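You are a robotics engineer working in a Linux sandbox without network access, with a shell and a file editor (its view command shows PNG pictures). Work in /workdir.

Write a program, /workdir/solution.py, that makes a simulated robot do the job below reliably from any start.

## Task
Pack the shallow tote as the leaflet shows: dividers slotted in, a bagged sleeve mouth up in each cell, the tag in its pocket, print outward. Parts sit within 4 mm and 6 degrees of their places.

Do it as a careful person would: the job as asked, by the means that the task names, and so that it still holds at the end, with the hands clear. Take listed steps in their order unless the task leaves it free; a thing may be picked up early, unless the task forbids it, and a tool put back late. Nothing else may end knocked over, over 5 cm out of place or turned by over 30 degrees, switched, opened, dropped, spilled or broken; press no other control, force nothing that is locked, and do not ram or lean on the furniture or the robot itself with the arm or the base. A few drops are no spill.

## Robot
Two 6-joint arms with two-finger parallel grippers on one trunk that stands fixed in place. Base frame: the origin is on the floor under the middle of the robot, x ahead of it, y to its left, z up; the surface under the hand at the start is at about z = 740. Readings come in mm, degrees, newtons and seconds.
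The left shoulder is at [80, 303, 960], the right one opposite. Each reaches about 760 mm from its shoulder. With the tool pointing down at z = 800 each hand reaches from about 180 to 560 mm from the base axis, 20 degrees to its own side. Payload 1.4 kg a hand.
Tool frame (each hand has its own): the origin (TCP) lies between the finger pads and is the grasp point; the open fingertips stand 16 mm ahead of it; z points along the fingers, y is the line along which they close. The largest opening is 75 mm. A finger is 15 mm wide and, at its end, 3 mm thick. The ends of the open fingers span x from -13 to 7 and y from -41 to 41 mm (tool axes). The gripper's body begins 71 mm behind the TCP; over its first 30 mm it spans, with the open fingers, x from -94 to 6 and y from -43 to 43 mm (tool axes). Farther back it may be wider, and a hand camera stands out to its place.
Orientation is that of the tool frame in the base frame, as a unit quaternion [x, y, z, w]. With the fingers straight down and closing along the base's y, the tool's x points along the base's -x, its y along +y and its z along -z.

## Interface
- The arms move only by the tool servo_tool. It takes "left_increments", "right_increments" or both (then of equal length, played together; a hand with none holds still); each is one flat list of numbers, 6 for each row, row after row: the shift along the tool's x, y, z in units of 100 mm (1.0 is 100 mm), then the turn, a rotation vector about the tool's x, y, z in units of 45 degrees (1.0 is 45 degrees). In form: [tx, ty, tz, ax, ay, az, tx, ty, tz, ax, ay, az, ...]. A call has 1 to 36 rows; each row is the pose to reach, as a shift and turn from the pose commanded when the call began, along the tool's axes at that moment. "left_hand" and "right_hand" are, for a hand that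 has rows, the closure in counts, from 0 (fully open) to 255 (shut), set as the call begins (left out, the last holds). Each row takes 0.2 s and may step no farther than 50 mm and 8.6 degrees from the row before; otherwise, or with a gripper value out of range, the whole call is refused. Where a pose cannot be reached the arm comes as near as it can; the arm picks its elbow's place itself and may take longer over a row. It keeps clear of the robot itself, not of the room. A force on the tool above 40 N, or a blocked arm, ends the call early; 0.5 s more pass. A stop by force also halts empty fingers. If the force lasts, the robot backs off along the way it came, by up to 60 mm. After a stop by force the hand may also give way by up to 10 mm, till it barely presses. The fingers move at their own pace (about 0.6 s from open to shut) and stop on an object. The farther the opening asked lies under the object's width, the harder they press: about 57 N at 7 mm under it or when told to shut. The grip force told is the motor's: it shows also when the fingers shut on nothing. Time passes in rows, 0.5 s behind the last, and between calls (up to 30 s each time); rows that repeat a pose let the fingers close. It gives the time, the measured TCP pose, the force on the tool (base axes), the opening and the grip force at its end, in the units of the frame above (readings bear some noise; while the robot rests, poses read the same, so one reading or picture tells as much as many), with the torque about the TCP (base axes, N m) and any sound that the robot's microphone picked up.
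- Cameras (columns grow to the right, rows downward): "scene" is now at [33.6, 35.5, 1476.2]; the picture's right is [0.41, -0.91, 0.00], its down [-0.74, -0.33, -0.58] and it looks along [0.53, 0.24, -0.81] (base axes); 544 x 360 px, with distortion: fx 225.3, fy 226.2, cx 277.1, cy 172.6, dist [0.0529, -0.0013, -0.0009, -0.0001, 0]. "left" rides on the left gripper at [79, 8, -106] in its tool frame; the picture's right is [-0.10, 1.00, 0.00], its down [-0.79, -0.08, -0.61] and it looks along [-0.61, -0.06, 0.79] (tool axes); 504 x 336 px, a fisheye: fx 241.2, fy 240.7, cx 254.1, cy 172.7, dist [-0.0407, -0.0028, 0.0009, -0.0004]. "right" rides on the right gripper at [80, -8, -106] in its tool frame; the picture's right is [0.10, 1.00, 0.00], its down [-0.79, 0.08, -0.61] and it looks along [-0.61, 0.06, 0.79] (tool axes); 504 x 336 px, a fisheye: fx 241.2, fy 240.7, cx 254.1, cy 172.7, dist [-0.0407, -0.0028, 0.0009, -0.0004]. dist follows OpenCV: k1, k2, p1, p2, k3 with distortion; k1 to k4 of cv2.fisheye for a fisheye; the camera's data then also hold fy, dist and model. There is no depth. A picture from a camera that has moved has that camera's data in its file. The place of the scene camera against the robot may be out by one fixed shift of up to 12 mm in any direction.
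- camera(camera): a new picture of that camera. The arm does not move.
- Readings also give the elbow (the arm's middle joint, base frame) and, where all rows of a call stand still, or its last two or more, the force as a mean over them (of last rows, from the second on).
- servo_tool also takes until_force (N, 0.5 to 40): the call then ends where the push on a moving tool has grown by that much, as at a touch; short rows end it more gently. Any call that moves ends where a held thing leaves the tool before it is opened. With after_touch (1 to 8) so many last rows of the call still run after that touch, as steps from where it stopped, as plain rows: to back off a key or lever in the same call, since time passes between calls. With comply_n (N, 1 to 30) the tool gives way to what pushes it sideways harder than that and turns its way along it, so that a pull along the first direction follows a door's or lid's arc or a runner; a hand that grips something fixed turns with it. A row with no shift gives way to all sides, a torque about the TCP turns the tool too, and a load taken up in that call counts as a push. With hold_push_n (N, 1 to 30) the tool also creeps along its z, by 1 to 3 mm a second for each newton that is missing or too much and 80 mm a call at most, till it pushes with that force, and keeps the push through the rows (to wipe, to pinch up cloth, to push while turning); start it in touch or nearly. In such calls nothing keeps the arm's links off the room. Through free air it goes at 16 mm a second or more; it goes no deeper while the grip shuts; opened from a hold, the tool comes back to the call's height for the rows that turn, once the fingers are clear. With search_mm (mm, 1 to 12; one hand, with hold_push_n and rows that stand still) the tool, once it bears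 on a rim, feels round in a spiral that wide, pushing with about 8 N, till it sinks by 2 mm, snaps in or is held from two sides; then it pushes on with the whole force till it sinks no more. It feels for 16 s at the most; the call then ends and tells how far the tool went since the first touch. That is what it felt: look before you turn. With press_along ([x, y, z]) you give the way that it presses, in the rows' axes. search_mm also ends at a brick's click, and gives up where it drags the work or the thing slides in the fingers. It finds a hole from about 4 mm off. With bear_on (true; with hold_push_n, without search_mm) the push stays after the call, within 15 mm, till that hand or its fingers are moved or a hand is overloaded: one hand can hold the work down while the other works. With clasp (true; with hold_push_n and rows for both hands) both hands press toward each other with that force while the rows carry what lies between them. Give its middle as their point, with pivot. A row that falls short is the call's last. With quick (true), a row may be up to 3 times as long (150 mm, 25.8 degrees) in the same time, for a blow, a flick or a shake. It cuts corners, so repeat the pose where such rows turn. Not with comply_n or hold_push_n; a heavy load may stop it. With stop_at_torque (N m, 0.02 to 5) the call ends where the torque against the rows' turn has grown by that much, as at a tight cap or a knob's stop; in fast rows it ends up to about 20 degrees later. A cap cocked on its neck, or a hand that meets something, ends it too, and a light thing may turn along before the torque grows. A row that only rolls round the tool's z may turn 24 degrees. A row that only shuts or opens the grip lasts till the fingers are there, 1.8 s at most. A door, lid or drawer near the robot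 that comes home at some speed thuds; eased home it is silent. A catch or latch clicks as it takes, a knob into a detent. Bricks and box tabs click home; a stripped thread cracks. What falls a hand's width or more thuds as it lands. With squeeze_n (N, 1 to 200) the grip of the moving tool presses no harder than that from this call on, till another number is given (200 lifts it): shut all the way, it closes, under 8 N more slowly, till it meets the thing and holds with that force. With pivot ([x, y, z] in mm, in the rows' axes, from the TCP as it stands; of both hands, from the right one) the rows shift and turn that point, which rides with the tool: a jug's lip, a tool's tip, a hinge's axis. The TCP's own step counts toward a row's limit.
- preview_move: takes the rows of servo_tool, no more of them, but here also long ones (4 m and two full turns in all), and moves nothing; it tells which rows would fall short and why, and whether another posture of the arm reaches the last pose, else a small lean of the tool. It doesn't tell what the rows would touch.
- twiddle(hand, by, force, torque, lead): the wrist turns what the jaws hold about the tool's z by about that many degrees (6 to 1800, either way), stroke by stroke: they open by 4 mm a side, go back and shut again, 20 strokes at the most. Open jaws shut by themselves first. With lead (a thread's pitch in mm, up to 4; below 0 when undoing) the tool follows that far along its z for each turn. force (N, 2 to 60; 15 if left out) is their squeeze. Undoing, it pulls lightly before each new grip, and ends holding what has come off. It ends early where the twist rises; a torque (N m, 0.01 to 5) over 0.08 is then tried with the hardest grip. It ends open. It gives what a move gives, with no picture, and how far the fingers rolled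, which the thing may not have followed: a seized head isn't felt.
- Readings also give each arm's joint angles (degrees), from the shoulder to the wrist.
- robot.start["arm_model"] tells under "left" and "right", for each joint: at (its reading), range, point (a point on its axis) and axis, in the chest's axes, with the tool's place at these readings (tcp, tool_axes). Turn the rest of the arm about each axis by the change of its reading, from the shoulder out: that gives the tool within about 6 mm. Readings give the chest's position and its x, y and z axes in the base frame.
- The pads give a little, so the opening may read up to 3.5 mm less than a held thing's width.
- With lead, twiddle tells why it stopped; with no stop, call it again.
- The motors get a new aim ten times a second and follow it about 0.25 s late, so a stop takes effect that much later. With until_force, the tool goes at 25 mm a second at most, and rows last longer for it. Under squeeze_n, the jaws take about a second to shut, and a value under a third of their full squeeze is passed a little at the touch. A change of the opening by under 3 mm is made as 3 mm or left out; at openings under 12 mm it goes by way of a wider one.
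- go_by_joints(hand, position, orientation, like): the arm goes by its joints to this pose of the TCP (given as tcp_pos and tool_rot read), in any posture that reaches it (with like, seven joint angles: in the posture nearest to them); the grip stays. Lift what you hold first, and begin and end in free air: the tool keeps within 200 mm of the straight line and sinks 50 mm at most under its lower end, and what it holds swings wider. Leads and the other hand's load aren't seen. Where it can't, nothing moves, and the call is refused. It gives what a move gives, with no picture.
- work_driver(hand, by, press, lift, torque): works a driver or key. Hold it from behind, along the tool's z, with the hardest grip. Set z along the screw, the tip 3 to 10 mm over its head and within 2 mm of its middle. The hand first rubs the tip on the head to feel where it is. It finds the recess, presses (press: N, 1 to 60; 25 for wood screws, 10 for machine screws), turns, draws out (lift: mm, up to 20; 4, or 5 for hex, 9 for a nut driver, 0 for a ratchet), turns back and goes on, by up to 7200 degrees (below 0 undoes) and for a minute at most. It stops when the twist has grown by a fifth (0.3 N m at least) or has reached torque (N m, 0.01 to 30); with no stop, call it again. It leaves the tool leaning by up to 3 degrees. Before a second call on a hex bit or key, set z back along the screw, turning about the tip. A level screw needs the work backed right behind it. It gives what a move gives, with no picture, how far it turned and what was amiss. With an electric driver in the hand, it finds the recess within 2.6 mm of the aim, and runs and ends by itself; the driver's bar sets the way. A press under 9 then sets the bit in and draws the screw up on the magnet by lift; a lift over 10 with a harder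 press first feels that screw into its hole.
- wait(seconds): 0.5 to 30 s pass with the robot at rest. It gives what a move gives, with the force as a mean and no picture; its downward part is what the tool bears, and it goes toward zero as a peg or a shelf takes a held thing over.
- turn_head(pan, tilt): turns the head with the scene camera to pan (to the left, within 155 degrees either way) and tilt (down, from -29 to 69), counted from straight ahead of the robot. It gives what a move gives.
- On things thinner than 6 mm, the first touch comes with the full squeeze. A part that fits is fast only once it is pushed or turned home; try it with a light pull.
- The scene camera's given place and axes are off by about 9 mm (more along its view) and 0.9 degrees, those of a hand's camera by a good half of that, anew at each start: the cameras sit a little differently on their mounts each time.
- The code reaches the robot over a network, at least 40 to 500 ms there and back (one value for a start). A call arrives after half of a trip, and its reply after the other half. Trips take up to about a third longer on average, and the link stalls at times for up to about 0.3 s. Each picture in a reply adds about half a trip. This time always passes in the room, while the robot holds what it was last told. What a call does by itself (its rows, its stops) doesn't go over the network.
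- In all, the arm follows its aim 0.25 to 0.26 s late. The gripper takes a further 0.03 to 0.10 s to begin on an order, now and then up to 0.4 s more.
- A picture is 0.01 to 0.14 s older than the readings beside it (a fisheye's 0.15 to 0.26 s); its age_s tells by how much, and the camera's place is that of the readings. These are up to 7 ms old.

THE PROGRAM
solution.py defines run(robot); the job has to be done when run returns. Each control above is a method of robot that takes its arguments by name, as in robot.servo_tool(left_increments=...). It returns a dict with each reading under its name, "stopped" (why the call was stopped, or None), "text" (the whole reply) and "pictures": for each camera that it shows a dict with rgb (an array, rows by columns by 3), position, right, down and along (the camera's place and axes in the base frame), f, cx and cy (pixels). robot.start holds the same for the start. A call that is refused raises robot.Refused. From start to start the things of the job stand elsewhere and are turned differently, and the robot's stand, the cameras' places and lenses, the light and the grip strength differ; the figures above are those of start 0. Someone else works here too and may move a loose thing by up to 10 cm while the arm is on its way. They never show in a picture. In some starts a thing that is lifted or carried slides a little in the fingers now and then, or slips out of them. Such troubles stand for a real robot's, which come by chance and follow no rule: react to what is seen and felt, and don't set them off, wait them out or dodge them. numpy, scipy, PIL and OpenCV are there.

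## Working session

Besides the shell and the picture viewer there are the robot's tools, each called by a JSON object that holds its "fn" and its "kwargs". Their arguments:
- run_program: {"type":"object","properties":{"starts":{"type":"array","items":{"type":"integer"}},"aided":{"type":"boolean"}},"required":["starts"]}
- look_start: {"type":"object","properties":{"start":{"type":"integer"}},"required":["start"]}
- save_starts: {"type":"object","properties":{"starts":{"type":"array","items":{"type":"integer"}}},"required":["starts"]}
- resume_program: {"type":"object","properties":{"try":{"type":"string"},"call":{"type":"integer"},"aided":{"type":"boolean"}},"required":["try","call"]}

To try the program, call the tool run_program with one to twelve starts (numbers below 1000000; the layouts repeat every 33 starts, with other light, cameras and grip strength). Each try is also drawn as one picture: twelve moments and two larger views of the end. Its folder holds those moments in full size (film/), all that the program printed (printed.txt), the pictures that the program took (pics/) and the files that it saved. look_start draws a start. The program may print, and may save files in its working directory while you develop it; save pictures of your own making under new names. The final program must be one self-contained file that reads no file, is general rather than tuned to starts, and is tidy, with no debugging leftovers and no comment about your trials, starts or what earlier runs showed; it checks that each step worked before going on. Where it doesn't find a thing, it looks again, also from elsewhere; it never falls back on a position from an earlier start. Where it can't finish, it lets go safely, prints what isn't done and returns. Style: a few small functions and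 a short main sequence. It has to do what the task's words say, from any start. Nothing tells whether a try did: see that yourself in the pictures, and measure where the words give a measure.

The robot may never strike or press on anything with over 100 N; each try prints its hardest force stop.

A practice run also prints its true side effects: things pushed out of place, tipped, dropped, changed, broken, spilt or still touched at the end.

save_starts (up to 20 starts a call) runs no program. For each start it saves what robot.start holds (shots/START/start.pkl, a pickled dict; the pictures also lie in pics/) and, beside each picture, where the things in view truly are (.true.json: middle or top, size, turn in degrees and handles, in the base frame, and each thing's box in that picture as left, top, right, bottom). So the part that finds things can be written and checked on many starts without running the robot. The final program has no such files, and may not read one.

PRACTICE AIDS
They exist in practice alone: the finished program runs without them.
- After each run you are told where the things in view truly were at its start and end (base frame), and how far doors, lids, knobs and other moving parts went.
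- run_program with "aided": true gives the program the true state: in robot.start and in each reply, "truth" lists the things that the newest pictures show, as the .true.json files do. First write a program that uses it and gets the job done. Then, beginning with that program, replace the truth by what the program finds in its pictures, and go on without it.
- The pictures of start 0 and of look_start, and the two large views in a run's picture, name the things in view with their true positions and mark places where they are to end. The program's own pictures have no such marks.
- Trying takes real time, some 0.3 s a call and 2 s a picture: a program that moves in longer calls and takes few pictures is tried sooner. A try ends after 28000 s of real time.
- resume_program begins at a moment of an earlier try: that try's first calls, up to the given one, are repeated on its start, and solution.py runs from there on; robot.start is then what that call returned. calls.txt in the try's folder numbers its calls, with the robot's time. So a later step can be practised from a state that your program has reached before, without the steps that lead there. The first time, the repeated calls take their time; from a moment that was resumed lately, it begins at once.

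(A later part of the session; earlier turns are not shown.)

```bash
cd /workdir; cat src/e_find.py src/f_bench.py src/g_survey.py
```

```text
# ---------------------------------------------------------------- finding things afresh

MAP_X, MAP_Y, MAP_STEP = np.arange(130., 830., 2.), np.arange(-640., 800., 2.), 2.
MAP = grid(MAP_X, MAP_Y).reshape(len(MAP_X), len(MAP_Y), 2)


def top_view(shot, camera, clear, height):
    """The picture and its clear part, redrawn on a level map at this height over the table."""
    points = np.concatenate([MAP, np.full(MAP.shape[:2] + (1,), TABLE + height)], -1)
    pixels = shot.project(apply(inv(camera), points))
    return sample(shot.rgb, pixels), sample(clear, pixels) > .99


def blob_places(mask, length, width):
    """(x, y, yaw) of the blobs in a map, the one most like a given rectangle first."""
    mask = cv2.morphologyEx(mask.astype(np.uint8), cv2.MORPH_CLOSE, np.ones((5, 5), np.uint8))
    blobs = []
    for contour in cv2.findContours(mask, cv2.RETR_EXTERNAL, cv2.CHAIN_APPROX_SIMPLE)[0]:
        corners = cv2.boxPoints(cv2.minAreaRect(contour))[:, ::-1] * MAP_STEP + MAP[0, 0]
        short, long = sorted(np.diff(corners[:3], axis=0), key=norm)
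        misfit = abs(norm(long) - length) + abs(norm(short) - width)
        if misfit < length / 2:
            blobs.append((misfit, [*corners.mean(0), angle_of(*long)]))
    return [np.array(place) for _, place in sorted(blobs)]


def tote_guesses(shot, camera):
    rgb, clear = top_view(shot, camera, shot.clear, .75 * RIM)
    return blob_places(clear & (is_blue(rgb) > 0), 315., 215.)[:2]


def relief(image):
    """How far a map stands out from its wider surroundings."""
    return blur(image, 1.) - cv2.medianBlur(np.clip(image + .5, 0, 255).astype(np.uint8), 45)


def stand_guesses(shot, camera):
    """Where the stand may be, going by the yellow divider in it."""
    rgb, clear = top_view(shot, camera, shot.clear, 42.)
    places = blob_places(clear & (yellowness(rgb) > 20.) & (relief(yellowness(rgb)) > 12.), LONG.size[X], 20.)[:3]
    return [np.r_[(on_table(place + [0, 0, flip]) @ inv(LONG.clip))[:2, 3], place[2] + flip] for place in places for flip in (0, 180)]


def table_edge(shot, camera, axis, side, inner, span, unseen):
    """Where the first long line crosses an axis, going to one side from an inner point."""
    tones = blur(np.log(top_view(shot, camera, shot.clear, 0.)[0] + 20.), 1.)
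    steps = np.moveaxis(norm(np.gradient(tones, axis=axis), axis=-1), axis, 0)
    along, across = (MAP_X, MAP_Y) if axis == X else (MAP_Y, MAP_X)
    columns = np.flatnonzero((across > span[0]) & (across < span[1]))
    rows = np.arange(len(along))[:, None, None] + np.linspace(-.06, .06, 13)[:, None] * (columns - columns.mean())
    line = np.percentile(steps[np.clip(rows.round().astype(int), 0, len(along) - 1), columns], 30, axis=-1).max(1)
    outward = side * (along - inner)
    strong = (line > max(.012, 4 * np.median(line))) & (outward > -5.)
    return along[(line * (abs(outward - outward[strong].min() - 8.) < 12.)).argmax()] if strong.any() else unseen


def leaflet_front(shot, camera, clear, tote):
    """The least x of the long edges behind the tote at which something pale begins, or 0."""
    rgb, clear = top_view(shot, camera, clear, 0.)
    tones = np.log(rgb + 20.)
    steps = (np.roll(tones, -4, 0) - np.roll(tones, 4, 0)).min(-1)
    edges = (steps > .15) & np.roll(clear, -4, 0) & np.roll(clear, 4, 0) & (MAP[..., X] > tote[X]) & (abs(MAP[..., Y] - tote[Y]) < 350.)
    boxes = cv2.connectedComponentsWithStats(edges.astype(np.uint8))[2][1:]
    return min([MAP_X[row] for _, row, width, _, _ in boxes if width * MAP_STEP > 120.], default=0.)


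def sleeve_spots(shot, camera, clear, tote):
    """(x, y, strength) of the small pale spots on the table that the tote stands on, the strongest first."""
    rgb, clear = top_view(shot, camera, clear, SLEEVE_HEIGHT / 2)
    tones = np.log(rgb + 20.)
    table = np.median(tones[clear & (is_blue(rgb) == 0) & (abs(norm(MAP - tote[:2], axis=-1) - 200.) < 40.)], 0)
    grey = np.ptp(blur(tones, 2.) - table, axis=-1) < .2
    pale = blur(np.clip(relief(100. * tones.mean(-1) - 300.), 0., 20.) * (clear & grey), 6.)
    (xx, xy), (_, yy) = (np.gradient(part) for part in np.gradient(pale))
    roundness = -36. * ((xx + yy) / 2 + np.hypot((xx - yy) / 2, xy))
    ring = turn(Z, np.arange(0., 360., 10.))[:, :2, 0] * 44. / MAP_STEP
    spots = []
    for cell in np.argwhere((pale == cv2.dilate(pale, np.ones((21, 21), np.uint8))) & (pale > 5.)):
        around = sample(tones, (cell + ring)[:, ::-1]) - table
        level = around.mean(1)
        plain = (np.ptp(around, axis=1) < .12) & (abs(level - np.median(level)) < .15) & (abs(level - .1) < .5)
        spots.append([*MAP[tuple(cell)], plain.mean() * np.sqrt(pale[tuple(cell)] * max(roundness[tuple(cell)], 0.))])
    spots = np.array(spots).reshape(-1, 3)
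    return spots[np.argsort(-spots[:, 2])]


def pocket_evidence(shot, pose):
    """How much the blue just outside the tote's outline speaks for a pocket on its -y side rather than its +y side."""
    eye, evidence = inv(pose)[:3, 3], 0.
    for side in (-1, 1):
        points = grid(np.arange(-36., 37., 3.), [105. * side], np.arange(8., 51., 3.))
        rays = points + (eye - points) * np.linspace(-.4, .6, 200)[:, None, None]
        walls = TOTE_FOOT + 1.5 + (TOTE_HALF - TOTE_FOOT) * rays[..., Z:] / RIM
        behind = ((abs(rays[..., :2]) < walls).all(-1) & (abs(rays[..., Z] - RIM / 2) < RIM / 2 + 1.)).any(0)
        pixels = shot.project(apply(pose, points))
        seen = ~behind & (sample(shot.clear, pixels) > .99)
        evidence -= side * (seen * (sample(is_blue(shot.rgb).astype(np.float32), pixels) / 100. - .3)).sum()
    return evidence


# ---------------------------------------------------------------- room to move

Block = namedtuple('Block', 'pose half rounding')
ARM_RADII = np.array([65., 60., 60., 60., 70., 40., 50.])


def block(pose, low, high, rounding=0.):
    low, high = np.array(low, float), np.array(high, float)
    return Block(pose @ shift(*(low + high) / 2), (high - low) / 2, rounding)


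def part_block(part, pose):
    x, y, height = part.size * [.5, .5, 1.]
    return block(pose, [-x, -y, -height], [x, y, 0.], y)


def tote_blocks(tote, steps):
    """The tote's walls and pocket, and the parts of these steps in their seats."""
    corners = ([TOTE_INSIDE[X], -TOTE_FOOT[Y], 0.], [-TOTE_FOOT[X], TOTE_INSIDE[Y], 0.])
    walls = [block(tote @ turn(Z, flip), corner, [*TOTE_FOOT, RIM]) for flip in (0., 180.) for corner in corners]
    return walls + [block(tote, [-45., -109., 0.], [45., -97., 51.])] + [part_block(part, tote @ seat) for part, seat in steps]


def gripper_balls(opening):
    """Centres and radii of balls that fill the fingers, the gripper's body and its camera."""
    z = np.array([14.5, 8., 1., -6., -14., -23., -33., -44., -55.])
    radius = np.interp(-z, [-14., 2., 14., 30., 55.], [1.2, 2.6, 3.7, 7., 12.])
    back = np.interp(-z, [-13., 5., 20., 70.], [-4.7, -19.9, -29.3, -65.])
    fingers = [np.c_[x, side * (opening / 2 + radius), z, radius] for x in np.linspace(7. - radius, back + radius, 4) for side in (1, -1)]
    body = grid([-72., -44., -16.], [-22., 22.], [-92.], [22.])
    return np.vstack(fingers + [body, [[35., 0., -118., 18.], [79., -10., -110., 20.], [79., 10., -110., 20.]]])


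def clearance(tools, opening, blocks):
    """The gripper's distance from the nearest block, for each tool pose."""
    balls = gripper_balls(opening)
    nearest = np.full(tools.shape[:-2], np.inf)
    for pose, half, rounding in blocks:
        beyond = abs(apply(inv(pose) @ tools, balls[:, :3])) - half + [rounding, rounding, 0.]
        level = norm(np.maximum(beyond[..., :2], 0.), axis=-1) + np.minimum(beyond[..., :2].max(-1), 0.) - rounding
        gap = np.hypot(np.maximum(level, 0.), np.maximum(beyond[..., Z], 0.)) + np.minimum(np.maximum(level, beyond[..., Z]), 0.)
        nearest = np.minimum(nearest, (gap - balls[:, 3]).min(-1))
    return nearest


def hidden(blocks, eye, points):
    """Which of the points a block hides from the eye."""
    poses, halves = inv(np.array([b.pose for b in blocks])), np.array([b.half for b in blocks])[:, None] - .6
    start, end = apply(poses, [eye]), apply(poses, points)
    crossings = np.array([(side * halves - start) / (end - start + 1e-9) for side in (-1, 1)])
    enter, leave = crossings.min(0).max(-1), crossings.max(0).min(-1)
    return ((enter < leave) & (enter < 1.) & (leave > 0.)).any(0)


def arm_balls(hand, tool):
    """Centres of the balls that cover an arm, from the elbow to the fingers."""
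    _, elbow, wrist, flange, _ = arm_frames(hand, inverse(hand, tool)[0])
    links = np.stack([elbow, (elbow + wrist) / 2, wrist, flange], -3)[..., :3, 3]
    return np.concatenate([links, apply(tool, [[-40., 0., -95.], [70., 0., -115.], [-10., 0., -25.]])], -2)


def arms_gap(hand, tools, other_tools):
    own, other = arm_balls(hand, tools), arm_balls(OTHER[hand], other_tools)
    return (norm(own[..., None, :] - other[..., None, :, :], axis=-1) - ARM_RADII[:, None] - ARM_RADII).min((-1, -2))


def arm_hulls(hand, tool, opening):
    """Point sets whose hulls cover an arm in another camera's picture."""
    cubes = [centre + box_points([-45.] * 3, [45.] * 3) for centre in arm_balls(hand, tool)[:4]]
    gripper = gripper_hulls(opening) + [box_points([-70., -35., -170.], [100., 35., -95.])]
    return [np.vstack(cubes[:3]), np.vstack(cubes[2:])] + [apply(tool, points) for points in gripper]


# ---------------------------------------------------------------- the robot at its table

SLIDE = np.array([1.5, .1, 1.5, .1, 1., .1])


class Bench:
    """The robot, what it knows of the table before it, and how far the job has come."""

    def __init__(self, robot):
        self.robot, self.belief = robot, Belief(robot.start)
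        self.arms = {hand: Arm(robot, self.belief, hand) for hand in HANDS}
        self.todo, self.placed = list(STEPS), []
        self.in_stand = [LONG, *CROSSES, TAG]
        self.loose = []                         # poses of the sleeves on the table
        self.missed, self.hemmed_in = [], []    # spots that held no sleeve; poses of sleeves with no room round them
        self.stray = None                       # pose in the tote of the next part, if it lies there out of its seat
        self.tracked = self.holder = None       # the part last seen, and the hand that holds it
        self.bounds = None                      # the low and the high corner of the free part of the table
        self.sleeves_hand = None                # the hand on whose side the sleeves lie, across the tote from the stand
        self.busy = False                       # a part has been taken and not yet seen in its new place

    @property
    def tote(self):
        return self.belief.pose('tote')

    @property
    def part(self):
        return self.belief.pose('part')

    @property
    def grasp(self):
        """The holding tool's pose in the frame of what it holds."""
        return inv(self.part) @ self.arms[self.holder].tool

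    def stand_blocks(self, without=None):
        stand = self.belief.pose('stand')
        return [block(stand, [*-STAND_HALF, 0.], [*STAND_HALF, STAND_TOP])] + [
            part_block(part, stand @ part.clip) for part in self.in_stand if part is not without]

    def blocks(self, without=None):
        sleeves = [part_block(SLEEVE, pose) for pose in self.loose if pose is not without]
        return tote_blocks(self.tote, self.placed) + self.stand_blocks(without) + sleeves

    def look(self, camera):
        """A new picture, with the robot's own arms masked."""
        shot, hulls = Shot(camera, self.robot.camera(camera=camera)['pictures'][camera]), []
        if camera in HANDS:
            self.belief.moved(camera, shot.told @ inv(self.belief.mount[camera]))
        for hand, arm in self.arms.items():
            own = [apply(arm.tool, points) for points in gripper_hulls(arm.opening)]
            hulls += own if hand == camera else arm_hulls(hand, arm.tool, arm.opening)
        shot.clear = shot.without([apply(inv(self.belief.camera(shot)), points) for points in hulls])
        return shot

    def track(self, part, anchor, pose, sigma):
        self.tracked = part
        self.belief.track(anchor, pose, sigma)

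    def model(self, name):
        """Those edges of a thing that nothing hides."""
        whole = {'tote': TOTE_MODEL, 'stand': stand_model(self.in_stand), 'part': self.tracked and self.tracked.model}[name]
        pose, blocks = self.belief.pose(name), self.blocks() + [block(np.eye(4), DECK_LOW, DECK_HIGH)]
        if self.holder and name != 'part':
            blocks.append(part_block(self.tracked, self.part))

        def edges(eye):
            rows = whole.edges(eye)
            return rows[~hidden(blocks, apply(pose, eye), apply(pose, rows[:, :3]))]

        return whole._replace(edges=edges)

    def see(self, shot, name, lenient=True):
        """Finds a thing about where it was. A hand's camera may also allow for a shift of it, or for play in the arm."""
        if name != 'part':
            doubts = [(name, [8., 8., 3.]), ((shot.camera, 'play'), [.6] * 6)]
        else:
            doubts = [(name, 5. * SLIDE if self.holder else [10., 10., 1., 1., 1., 0.])]
        observe = partial(self.belief.observe, shot, name, self.model(name))
        return (observe() or lenient and shot.camera in HANDS and observe(doubts=doubts)
                or name == 'part' and observe(evenness=0.))

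    def find(self, name, shots):
        """Sees the tote or the stand in one of these pictures at least."""
        self.belief.loosen(name, [.3, .3, .1])
        if not any([self.see(shot, name) for shot in shots]):
            raise Trouble(f'the {name} is not where it was')

    def travel(self, hand, goal):
        """Goes to a pose over the things on the table, sending the other arm away if it is in the way."""
        arm, other = self.arms[hand], self.arms[OTHER[hand]]
        height = TRAVEL_HEIGHT + (30. if self.holder == hand and self.tracked is TAG else 0.)
        poses = route(hand, arm.tool, goal, height)
        if arms_gap(hand, poses, other.tool).min() < 15. and self.holder != other.hand:
            other.rest()
        arm.follow(poses)

    def close_on(self, hand, part, pose, grasp):
        """Grips the part that stands at this pose, and follows it from then on."""
        arm = self.arms[hand]
        arm.grip(part.name, part.size[Y])
        off_centre = untwist(grasp @ inv(arm.tool) @ pose) * [1, 0, 1, 0, 1, 0]
        self.track(part, hand, inv(grasp) @ twist(off_centre), [2., .3, 2., .4, 1., .3])
        self.holder, self.stray, self.busy = hand, None, True

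    def carry(self, poses, step=SLOW, free=True):
        """Takes the held part through these poses in the tote's frame."""
        self.arms[self.holder].move(self.tote @ np.array(poses) @ self.grasp, step, free)

    def release(self, rise):
        arm, self.holder = self.arms[self.holder], None
        self.belief.track(None, self.part, [1.] * 6)
        arm.set_opening(loose_grip(self.tracked))
        arm.rise(rise)


# ---------------------------------------------------------------- looking round

HEAD_POSES = ((8., 56.), (24., 52.), (-10., 52.))


def calibrate(bench):
    """Finds how each hand's camera sits, from the fingers in its picture."""
    for hand, arm in bench.arms.items():
        bench.belief.observe(Shot(hand, bench.robot.start['pictures'][hand]), hand, finger_model(arm.opening))


def look_across(bench, hand, pose, keep_clear_of=()):
    """Takes a hand's camera to where it sees a frame's origin from near by and about along its y. Tells if it could."""
    heading, angle, distance = grid(np.arange(0., 360., 10.), [30., 40., 50.], [300., 360., 420., 480.]).T
    sight = downward(heading, angle)[:, :3, Z]
    eyes = pose[:3, 3] - distance[:, None] * sight
    tools = shift(*eyes.T) @ downward(heading, angle - 18.) @ shift(*-bench.belief.mount[hand][:3, 3])
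    others = np.array([bench.arms[OTHER[hand]].tool, *keep_clear_of])
    usable = (room(hand, tools) > 15.) & (norm(eyes[:, :2], axis=1) > 200.) & (eyes[:, X] > 100.)
    usable &= arms_gap(hand, tools[:, None], others).min(1) > 25.
    for index in np.argsort(-(abs(sight @ pose[:3, Y]) + .2) / distance):
        if usable[index] and arms_gap(hand, route(hand, bench.arms[hand].tool, tools[index]), others[0]).min() > 15.:
            bench.travel(hand, tools[index])
            return True
    return False


def best_guess(bench, shot, name, model, guesses, sigma=(12., 12., 3.)):
    """Takes the guess at a thing's place from which the most of its outline is found. Tells if it held."""
    def trial(guess):
        belief = copy.deepcopy(bench.belief)
        belief.reset(name, guess, sigma)
        return belief

    def found(guess):
        fit = trial(guess).fit(shot, name, model)
        return fit.found * fit.even_share

    best = trial(max(guesses, key=found)) if len(guesses) else None
    if best and best.observe(shot, name, model._replace(least_share=.8 * model.least_share), 1.):
        bench.belief.mean, bench.belief.cov = best.mean, best.cov
        return True
    return False


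def find_tote(bench, shot):
    """Finds the tote afresh. Of its two turns, the one nearer to its last is taken."""
    guesses = tote_guesses(shot, bench.belief.camera(shot))
    flips = [180. * (abs(wrap(guess[2] - bench.belief['tote'][2])) > 90.) for guess in guesses]
    return best_guess(bench, shot, 'tote', TOTE_MODEL, [guess + [0., 0., flip] for guess, flip in zip(guesses, flips)])


def find_stand(bench, shot):
    """Finds the stand by the yellow divider or, once that is out, round its last place."""
    search = partial(best_guess, bench, shot, 'stand', stand_model(bench.in_stand))
    if any(part is LONG for part in bench.in_stand):
        return search(stand_guesses(shot, bench.belief.camera(shot)))
    steps, last = np.arange(-105., 106., 30.), bench.belief['stand']
    return search([last]) or search(last + grid(steps, steps, [-10., 0., 10.])) or not bench.in_stand


def find_pocket(bench, overview):
    """Turns the tote's frame so that the pocket is toward -y, looking along the long walls until that is plain."""
    evidence = pocket_evidence(overview, bench.belief.relative(overview, 'tote')[0])
    views = [(hand, bench.tote @ shift(0., y, 25.) @ turn(Z, 90.)) for hand in HANDS for y in (-120., 120.)]
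    for hand, wall in sorted(views, key=lambda view: norm(view[1][:3, 3] - arm_base(view[0]))):
        if look_across(bench, hand, wall):
            shot = bench.look(hand)
            if bench.see(shot, 'tote'):
                evidence += pocket_evidence(shot, bench.belief.relative(shot, 'tote')[0])
                if abs(evidence) > 80.:
                    break
    if evidence < 0:
        bench.belief.mean[bench.belief.index['tote']] += [0., 0., 180.]


def open_table(bench, shot):
    """The clear part of a picture, less the tote and the stand."""
    stand = apply(bench.belief.pose('stand'), box_points([*-STAND_HALF - 5., 0.], [*STAND_HALF + 5., 48.]))
    tote = apply(bench.tote, box_points([*-TOTE_HALF, 0.], [*TOTE_HALF, RIM]))
    return shot.without([apply(inv(bench.belief.camera(shot)), points) for points in (stand, tote)])


def outline(half, count=2):
    """Points round a level rectangle."""
    steps = np.linspace(-1., 1., count)
    return np.vstack([grid(steps, [-1., 1.], [0.]), grid([-1., 1.], steps, [0.])]) * [*half, 0.]


def find_bounds(bench, shot):
    """Finds the corners of the free part of the table."""
    edge = partial(table_edge, shot, bench.belief.camera(shot))
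    tote = apply(bench.tote, outline(TOTE_HALF))
    things = np.vstack([tote, apply(bench.belief.pose('stand'), outline(STAND_HALF))])
    low, high = things.min(0), things.max(0)
    front = edge(X, -1., low[X], (-350., 450.), low[X])
    back = max(*tote[:, X], leaflet_front(shot, bench.belief.camera(shot), open_table(bench, shot), bench.belief['tote']) - 25.)
    depth = front + 30., front + 400.
    right, left = edge(Y, -1., low[Y] - 25., depth, low[Y] - 450.), edge(Y, 1., high[Y] + 25., depth, high[Y] + 450.)
    bench.bounds = np.array([[front, right], [back, left]])


def find_sleeves(bench, shot):
    """Lists the likeliest spots of the sleeves that are still on the table."""
    def likelihood(spot):
        near_known = any(norm(spot[:2] - pose[:2, 3]) < 130. for pose in bench.loose + [bench.part])
        return spot[2] * (1. + 2. * near_known) / (1. + sum(norm(spot[:2] - missed) < 25. for missed in bench.missed))

    def standing(spot):
        return next((pose for pose in bench.hemmed_in[::-1] if norm(spot[:2] - pose[:2, 3]) < 25.), upright_sleeve(spot))

    (front, right), (_, left) = bench.bounds
    spots = [spot for spot in sleeve_spots(shot, bench.belief.camera(shot), open_table(bench, shot), bench.belief['tote'])
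             if spot[X] > front and right + 10. < spot[Y] < left - 10.
             and min(norm(spot[:2] - arm_base(hand)[:2]) for hand in HANDS) < 710.]
    off_table = bench.tracked is SLEEVE and (bench.holder is not None or bench.stray is not None)
    count = sum(step.part is SLEEVE for step in bench.todo) - off_table
    bench.loose = [standing(spot) for spot in sorted(spots, key=likelihood, reverse=True)[:count]]


def find_stray(bench, hand):
    """Looks whether the part that has gone from a hand stands in the tote."""
    part, lost = bench.tracked, bench.part
    if gap_to(bench.tote, TOTE_HALF, lost[None, :3, 3])[0] < 60. and look_across(bench, hand, shift(*lost[:2, 3], TABLE + 30.)):
        shot = bench.look(hand)
        bench.find('tote', [shot])
        seats = [step.seat @ shift(y=y) for step in bench.todo if step.part is part for y in (-12., 0., 12.)[::1 if part is SLEEVE else -1]]
        bench.track(part, 'tote', np.eye(4), [1.] * 6)
        if best_guess(bench, shot, 'part', part.model, untwist(np.array(seats)), [6., 6., 2., 2., 2., .5]):
            bench.stray = inv(bench.tote) @ bench.part


def survey(bench):
    """Finds the things on the table with the head's camera, turning it if they are not found."""
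    for hand in HANDS:
        bench.travel(hand, rest_pose(hand))
    for pan, tilt in HEAD_POSES:
        bench.robot.turn_head(pan=pan, tilt=tilt)
        shot = bench.look('scene')
        if find_tote(bench, shot) and find_stand(bench, shot):
            if bench.bounds is None:
                bench.sleeves_hand = 'left' if bench.belief['stand'][Y] < bench.belief['tote'][Y] else 'right'
                find_pocket(bench, shot)
                find_bounds(bench, shot)
            return find_sleeves(bench, shot)
    raise Trouble('the tote and the stand were not both found')
```

```bash
cd /workdir; cat src/h_plan.py src/i_job.py
```

```text
# ---------------------------------------------------------------- choosing how to take and to place a part

Way = namedtuple('Way', 'hand grasp seat merit')
Pick = namedtuple('Pick', 'hand grasp opening sleeve pose merit')
ENOUGH_ROOM, AMPLE_ROOM = 12., 24.
FLAT_OPENING, WALL_OPENING, SLEEVE_OPENINGS = 24., 32., (70., 63., 57.)
YAWS = np.arange(0., 360., 15.)


def loose_grip(part):
    """An opening that just frees a part."""
    return part.size[Y] + 10.


def room_over(hand, tools, height=70.):
    """The room to reach a pose and to rise from it."""
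    return np.minimum(room(hand, tools), room(hand, shift(z=height) @ tools))


def flat_source(bench, part):
    """The thing in which a flat part waits, and its pose there."""
    return ('stand', part.clip) if bench.stray is None or part is not bench.todo[0].part else ('tote', bench.stray)


def ways(bench, ahead=0):
    """The ways to do a coming step that keep the gripper clear of things, wherever the tote may stand."""
    part, seat = bench.todo[ahead]
    holding = bench.holder and ahead == 0
    seats, options = seat @ turn(Z, part.turns), np.array([bench.grasp]) if holding else part.grasps
    gaps = clearance(seats[:, None] @ options, loose_grip(part), tote_blocks(np.eye(4), bench.placed + bench.todo[:ahead]))
    found = []
    for hand in [bench.holder] if holding else HANDS:
        usable, merits = gaps > min(1.5, gaps.max() - 1.), 5. * np.minimum(gaps, 8.)
        if part is not SLEEVE and not holding:
            source, pose = flat_source(bench, part)
            picks = bench.belief.pose(source) @ pose @ options
            reach = room_over(hand, picks, 45.)
            usable &= (reach > ENOUGH_ROOM) & (clearance(picks, FLAT_OPENING, bench.stand_blocks(part)) > 2.)
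            merits += np.minimum(reach, 40.)
        found += [Way(hand, options[j], seats[i], merits[i, j]) for i, j in np.argwhere(usable)]
    return found


def ranked_ways(bench):
    """The ways to do the next step with the tote where it is, the best first."""
    rated = [(room_over(way.hand, bench.tote @ way.seat @ way.grasp), way) for way in ways(bench)]
    rated.sort(key=lambda pair: -min(pair[0], 50.) - pair[1].merit)
    usable = [way for reach, way in rated if reach > (0. if bench.holder else ENOUGH_ROOM)]
    if not usable:
        raise Trouble(f"the {bench.todo[0].part.name}'s seat is out of reach")
    return usable


def sleeve_pick(bench, hand, grasp, sleeve):
    """How best to reach a sleeve with this grasp, or None."""
    poses = sleeve @ turn(Z, YAWS)
    reach = room_over(hand, poses @ grasp, 60.)
    poses, reach = poses[reach > ENOUGH_ROOM], reach[reach > ENOUGH_ROOM]
    for opening in SLEEVE_OPENINGS if len(poses) else ():
        gap = clearance(poses @ grasp, opening, bench.blocks(without=sleeve))
        roll = abs(inverse(hand, poses @ grasp)[0][:, -1])
        merit = np.where(gap > 2.5, np.minimum(reach, 40.) + 3. * np.minimum(gap, 15.) - .1 * roll + opening - 70., -np.inf)
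        if merit.max() > -np.inf:
            return Pick(hand, grasp, opening, sleeve, poses[merit.argmax()], merit.max())


def next_sleeves(bench):
    """The sleeve that is astray in the tote, or else those on the table, the farthest from the sleeves' hand first."""
    base = arm_base(bench.sleeves_hand)
    return [bench.tote @ bench.stray] if bench.stray is not None else sorted(bench.loose, key=lambda pose: -norm(pose[:3, 3] - base))


def direct_pick(bench):
    """A pick that ends in the next cell, or None."""
    options = list({(way.hand, way.grasp.tobytes()): way for way in ranked_ways(bench)}.values())
    for least_merit in (55., -np.inf):
        for sleeve in next_sleeves(bench):
            picks = [sleeve_pick(bench, way.hand, way.grasp, sleeve) for way in options]
            picks = [pick for pick in picks if pick and pick.merit > least_merit]
            if picks:
                return max(picks, key=lambda pick: pick.merit)


def table_picks(bench, sleeve):
    """The ways to take a sleeve that is only to be set down elsewhere on the table, the best first."""
    picks = [sleeve_pick(bench, hand, grasp, sleeve) for hand in HANDS for grasp in TABLE_GRASPS]
    return sorted(filter(None, picks), key=lambda pick: -pick.merit + 60. * pick.grasp[Z, Z])


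def parking_place(bench, pick, totes):
    """How to set a picked sleeve down within easy reach, clear of the tote in all these poses; or None."""
    spots = grid(*map(np.arange, bench.bounds[0] + 55., bench.bounds[1] - [20., 55.], (15., 15.)))
    easy = abs(norm(spots - arm_base(bench.sleeves_hand)[:2], axis=1) - 380.) < 120.
    others = np.array([pose[:2, 3] for pose in bench.loose if pose is not pick.sleeve] + [[0., 0.]])
    free = np.minimum(norm(spots[:, None] - others, axis=-1).min(1) - 30., np.minimum(
        gap_to(totes, TOTE_HALF, spots).min(0), gap_to(bench.belief.pose('stand'), STAND_HALF, spots)))
    merit = 8. * np.minimum(free, 80.) - norm(spots - pick.pose[:2, 3], axis=1)
    for index in np.argsort(-merit):
        place = easy[index] and free[index] > 55. and sleeve_pick(bench, pick.hand, pick.grasp, upright_sleeve(spots[index]))
        if place:
            return place


# ---------------------------------------------------------------- choosing where to drag the tote

Drag = namedtuple('Drag', 'hand grip totes whole_path')
NEVER = 1e4
WALL_GRIPS = np.vstack([shift(x, y, 52.) @ turn(Z, 90. * (abs(x) > 140.)) @ grasps([0.], 0., (0., 12., 24.)) for x, y in np.vstack([
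    grid([-104., 104.], [-94., 94.]), grid([-34.5, 34.5], [94.]), grid([-144., 144.], [-44., 44.])])])


def gap_to(poses, half, spots):
    """Level distances of spots from a rectangle in each of these poses."""
    beyond = abs(apply(inv(poses), np.c_[spots[:, :2], np.zeros(len(spots))])[..., :2]) - half
    return norm(np.maximum(beyond, 0.), axis=-1) + np.minimum(beyond.max(-1), 0.)


def standing_room(bench, totes):
    """How far the tote is from the table's front and right edge, from its back and left edge, and from the stand."""
    corners = apply(totes, outline(TOTE_HALF))[..., :2]
    stand = gap_to(totes, TOTE_HALF, apply(bench.belief.pose('stand'), outline(STAND_HALF, 12))).min(-1, keepdims=True)
    return np.concatenate([corners.min(-2) - bench.bounds[0], bench.bounds[1] + [8., 0.] - corners.max(-2), stand - 22.], -1)


def in_reach(bench, ahead, totes, margin):
    """Whether a coming step can be done with the tote in each of these poses."""
    choosing_sleeve = bench.todo[ahead].part is SLEEVE and not (bench.holder and ahead == 0)
    reached = np.zeros(len(totes), bool)
    for way in ways(bench, ahead):
        if not choosing_sleeve or way.hand == bench.sleeves_hand:
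            reached[~reached] = room_over(way.hand, totes[~reached] @ (way.seat @ way.grasp)) > margin
    return reached


def sleeves_in_the_way(bench, totes):
    """For each pose of the tote, which of the loose sleeves it comes too near."""
    spots = np.array(bench.loose).reshape(-1, 4, 4)[:, :2, 3]
    return gap_to(totes, TOTE_HALF, spots) < np.minimum(gap_to(bench.tote, TOTE_HALF, spots) - 2., SLEEVE_RADIUS + 22.)


def best_drag(bench, path):
    """The hand and the grip on a wall that take the tote farthest along a path."""
    free_hands = [hand for hand in HANDS if hand != bench.holder]
    tools = path[:, None] @ WALL_GRIPS
    usable = (clearance(tools[0], WALL_OPENING, bench.blocks()) > 2.5) & (clearance(tools, WALL_OPENING, bench.stand_blocks()) > 2.5)
    reach = np.minimum.accumulate([room_over(hand, tools, 50.) * usable for hand in free_hands], axis=1)
    length = (reach > ENOUGH_ROOM).sum(1)
    merit = 100. * length + np.clip(reach[:, -1], 0., 40.) + np.minimum(clearance(tools[0], WALL_OPENING, bench.blocks()), 10.)
    hand, grip = np.unravel_index(merit.argmax(), merit.shape)
    return Drag(free_hands[hand], WALL_GRIPS[grip], path[:length[hand, grip]], path)


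def tote_ways(bench):
    """The poses that the tote can be dragged to, the effort for each, and the pose from which each is reached."""
    cells = grid(np.arange(-16, 17), np.arange(-20, 21), np.arange(-25, 26))
    totes = on_table(bench.belief['tote'] + cells * [15., 15., 7.5])
    passable = (standing_room(bench, totes) > np.minimum(standing_room(bench, bench.tote) - 2., [-25., 0., 0., 0., 0.])).all(1)
    cells, totes = cells[passable], totes[passable]
    tolls = [25. if table_picks(bench, sleeve) and not bench.holder else NEVER for sleeve in bench.loose]
    toll = sleeves_in_the_way(bench, totes) @ np.array(tolls)
    a, b = cKDTree(cells).query_pairs(1.8, output_type='ndarray').T
    links = coo_matrix((17. * norm(cells[a] - cells[b], axis=1) + np.maximum(toll[a], toll[b]), (a, b)), (len(cells),) * 2)
    return totes, *dijkstra(links, False, norm(cells, axis=1).argmin(), True)


def plan_drag(bench):
    """A drag toward the place where the most of the next steps can be done for the least work."""
    totes, effort, previous = tote_ways(bench)
    worth, alive = np.zeros(len(totes)), (effort < NEVER) & (standing_room(bench, totes) > 0.).all(1)
    for ahead in range(len(bench.todo)):
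        alive[alive] = in_reach(bench, ahead, totes[alive], AMPLE_ROOM)
        worth += 60. * alive
    goals = np.flatnonzero(worth)
    for goal in goals[np.argsort((effort - worth - 200. * alive)[goals])][:60]:
        path = [goal]
        while previous[path[0]] >= 0:
            path.insert(0, previous[path[0]])
        drag = best_drag(bench, totes[path])
        if len(drag.totes) > min(len(path) - 1, 3):
            return drag
    raise Trouble('the tote cannot be brought within reach')


# ---------------------------------------------------------------- watching a part

def watch(bench, cameras):
    """Sees the tote and then the part with each of these cameras, of which the last has the best view. Tells if it did."""
    shots = [bench.look(camera) for camera in cameras]
    bench.find('tote', shots)
    if bench.holder:
        bench.belief.loosen('part', SLIDE)
    return any([bench.see(shot, 'part', shot is shots[-1]) for shot in shots[::-1]])


def misplacement(bench, pose):
    """How far the two ends of the part lie from where they would in this pose in the tote, along its axes."""
    ends = np.outer([-.5, .5], [0. if bench.tracked is SLEEVE else bench.tracked.size[X], 0., 0.])
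    return abs(apply(inv(bench.tote @ pose) @ bench.part, ends) - ends).max(0)


def settle(bench, pose, tolerance):
    """Corrects the held part's place until the hand's own camera sees it at this pose in the tote."""
    for _ in range(4):
        if bench.tracked is SLEEVE:
            watch(bench, [bench.holder])
        else:
            bench.find('tote', [bench.look(bench.holder)])
        if (misplacement(bench, pose) < tolerance).all():
            break
        bench.carry([pose])


def check_seated(bench, seat, cameras):
    """Makes sure that the part that was let go sits in its seat."""
    part = bench.tracked
    bench.track(part, 'tote', seat, [3., 3., .5, .2, .2, .01] if part is SLEEVE else [1.5, 1., 2., 1., 1., .5])
    if not watch(bench, cameras):
        raise Trouble(f'the {part.name} is not seen in its seat')
    bench.busy, miss = False, misplacement(bench, seat)
    if norm(miss) > 2.8 if part is SLEEVE else (miss > [6., 3.5, 4.]).any():
        bench.stray = inv(bench.tote) @ bench.part
        raise Trouble(f'the {part.name} is not in the middle of its seat')


# ---------------------------------------------------------------- the dividers and the tag

def take_flat(bench, hand, part, grasp):
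    arm, (source, pose) = bench.arms[hand], flat_source(bench, part)
    arm.set_opening(FLAT_OPENING)
    bench.travel(hand, shift(z=45.) @ bench.belief.pose(source) @ pose @ grasp)
    bench.find(source, [bench.look(hand)])
    standing = bench.belief.pose(source) @ pose
    arm.move([shift(z=28.) @ standing @ grasp])
    arm.reach(standing @ grasp, 2.5)
    bench.close_on(hand, part, standing, grasp)
    bench.in_stand = [other for other in bench.in_stand if other is not part]
    arm.rise(40.)


def slot_in(bench, seat):
    """Sets one end of the divider against its wall, lowers the other end and slides the divider home."""
    length, _, height = bench.tracked.size
    end = np.sign(bench.grasp[X, 3])
    corner = shift(end * length / 2, 0., -height)

    def entering(along, above_floor, rise):
        return seat @ corner @ shift(end * along, 0., above_floor) @ turn(Y, end * np.degrees(rise / length)) @ inv(corner)

    above_rim, below_rim = RIM - FLOOR + 5., RIM - FLOOR - 5.
    bench.carry([entering(-6., above_rim, 16.)])
    settle(bench, entering(-6., above_rim, 16.), [2.5, 2., 3.])
    bench.carry([entering(-6., below_rim, 16.), entering(4., below_rim, 16.), entering(4., below_rim, 0.)], 4., free=False)
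    settle(bench, entering(0., below_rim, 0.), [10., 1.6, 10.])
    bench.carry([entering(1., below_rim - 12., 0.), entering(0., -4., 0.)], 5., free=False)


def slide_into_pocket(bench, seat):
    """Sets the tag's foot against the tote's rim and slides it down the wall."""
    bench.carry([shift(0., -6., RIM - 5.) @ seat])
    settle(bench, shift(0., -6., RIM - 5.) @ seat, [1.5, 2., 3.])
    bench.carry([shift(0., -6., RIM - 14.) @ seat, shift(0., 2.5, RIM - 14.) @ seat, shift(0., 2., RIM - 26.) @ seat], 4., free=False)
    bench.carry([shift(z=-4.) @ seat], 5., free=False)


def insert_flat(bench, seat):
    """Puts the held divider or tag in its seat, with the other cameras looking on, and lets go of it there."""
    hand, part, over_seat = bench.holder, bench.tracked, shift(z=RIM + 16.) @ seat
    bench.travel(hand, bench.tote @ over_seat @ bench.grasp)
    bench.find('tote', [bench.look(hand)])
    helped = look_across(bench, OTHER[hand], bench.tote @ shift(z=15.) @ seat, [bench.tote @ seat @ bench.grasp])
    cameras = [hand, 'scene'] + [OTHER[hand]] * helped
    for _ in range(3):
        watch(bench, cameras)
        (slide_into_pocket if part is TAG else slot_in)(bench, seat)
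        watch(bench, cameras)
        if (misplacement(bench, seat) < [8., 4.5, 8.]).all():
            bench.release(55.)
            return check_seated(bench, seat, cameras[::2] if helped else cameras)
        bench.carry([shift(z=30.) @ inv(bench.tote) @ bench.part, over_seat], free=False)
    raise Trouble(f'the {part.name} does not go into its seat')


def place_flat(bench):
    if not bench.holder:
        way = ranked_ways(bench)[0]
        take_flat(bench, way.hand, bench.todo[0].part, way.grasp)
    insert_flat(bench, ranked_ways(bench)[0].seat)


# ---------------------------------------------------------------- the sleeves

def take_sleeve(bench, pick):
    arm, standing = bench.arms[pick.hand], pick.pose
    arm.set_opening(pick.opening)
    bench.travel(pick.hand, shift(z=60.) @ standing @ pick.grasp)
    bench.loose = [pose for pose in bench.loose if pose is not pick.sleeve]
    bench.track(SLEEVE, None, standing, [8., 8., 1.5, .5, .5, .01])
    for height, tolerance in ((22., 5.), (0., 2.5)):
        if not bench.see(bench.look(pick.hand), 'part'):
            bench.missed.append(standing[:2, 3])
            bench.busy, bench.stray = bench.stray is not None, None
            raise Trouble('a sleeve is not where it was')
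        standing = shift(*(bench.part - standing)[:3, 3]) @ standing
        arm.reach(shift(z=height) @ standing @ pick.grasp, tolerance)
    bench.close_on(pick.hand, SLEEVE, standing, pick.grasp)


def park_sleeve(bench, sleeves, totes):
    """Moves one of these sleeves to a free place within easy reach."""
    for sleeve in sleeves:
        for pick in table_picks(bench, sleeve):
            place = parking_place(bench, pick, totes)
            if place:
                take_sleeve(bench, pick)
                return set_down(bench, place)
    raise Trouble('no sleeve can be moved to a better place')


def set_down(bench, place):
    hand, standing = bench.holder, place.pose @ bench.grasp
    bench.travel(hand, shift(z=30.) @ standing)
    bench.arms[hand].move([shift(z=4.) @ standing, shift(z=-3.) @ standing], free=False)
    bench.release(45.)
    bench.loose.append(place.sleeve)
    bench.busy = False


def set_in_cell(bench, seat):
    """Lets go of the held sleeve just over the middle of its cell's floor, since a touch there would push it aside."""
    hand = bench.holder
    bench.travel(hand, bench.tote @ shift(z=RIM + 8.) @ seat @ bench.grasp)
    watch(bench, [hand])
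    bench.carry([shift(z=RIM - 8.) @ seat, shift(z=3.) @ seat])
    settle(bench, shift(z=1.5) @ seat, [1.1, 1.1, 2.])
    bench.release(55.)
    check_seated(bench, seat, [hand])


def place_sleeve(bench):
    for _ in range(2):
        if not bench.holder:
            pick = direct_pick(bench)
            take_sleeve(bench, pick) if pick else park_sleeve(bench, next_sleeves(bench), bench.tote[None])
    if not bench.holder:
        raise Trouble('no sleeve is within reach')
    set_in_cell(bench, ranked_ways(bench)[0].seat)


# ---------------------------------------------------------------- the tote

def drag_tote(bench, drag):
    arm = bench.arms[drag.hand]
    arm.set_opening(WALL_OPENING)
    bench.travel(drag.hand, shift(z=50.) @ bench.tote @ drag.grip)
    bench.find('tote', [bench.look(drag.hand)])
    arm.move([shift(z=30.) @ bench.tote @ drag.grip])
    arm.reach(bench.tote @ drag.grip, 3.5)
    arm.grip("tote's rim", 12.)
    try:
        arm.move(drag.totes[1:] @ drag.grip, 16., free=False)
    finally:
        tote = arm.tool @ inv(drag.grip)
        bench.belief.reset('tote', [*tote[:2, 3], angle_of(*tote[:2, X])], [4., 4., 2.])
        arm.set_opening(WALL_OPENING)
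    arm.rise(50.)
    bench.find('tote', [bench.look(drag.hand)])


def bring_within_reach(bench):
    """Drags the tote, after clearing its way, until the next step can be done."""
    for count in range(10):
        if in_reach(bench, 0, bench.tote[None], ENOUGH_ROOM)[0]:
            return
        if count == 0 and bench.placed:
            survey(bench)
        drag = plan_drag(bench)
        in_the_way = [sleeve for sleeve, hit in zip(bench.loose, sleeves_in_the_way(bench, drag.whole_path).any(0)) if hit]
        if in_the_way:
            park_sleeve(bench, in_the_way, drag.whole_path)
        else:
            drag_tote(bench, drag)
    raise Trouble('the tote cannot be brought within reach')


# ---------------------------------------------------------------- the job

def recover(bench):
    """Looks for a part that has gone missing, and at the whole table afresh."""
    if bench.holder and not bench.arms[bench.holder].gripping:
        bench.belief.track(None, bench.part, [1.] * 6)
        bench.holder = None
    if bench.busy and not bench.holder:
        hand = min(HANDS, key=lambda hand: norm((bench.arms[hand].tool - bench.part)[:3, 3]))
        bench.busy = False
        find_stray(bench, hand)
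    survey(bench)


def do_step(bench):
    """Does the next step, starting over from what is seen whenever something goes wrong."""
    for attempt in range(8):
        try:
            for hand in HANDS:
                bench.belief.loosen((hand, 'offset'), [.25 * attempt] * 6)
            if attempt or not bench.placed:
                recover(bench)
            bring_within_reach(bench)
            (place_sleeve if bench.todo[0].part is SLEEVE else place_flat)(bench)
            return bench.placed.append(bench.todo.pop(0))
        except Trouble as trouble:
            reason = trouble
    raise reason


def run(robot):
    bench = Bench(robot)
    calibrate(bench)
    try:
        while bench.todo:
            do_step(bench)
    except Trouble as trouble:
        print(f'Not done: {trouble}.')
    for arm in bench.arms.values():
        arm.rest()
```

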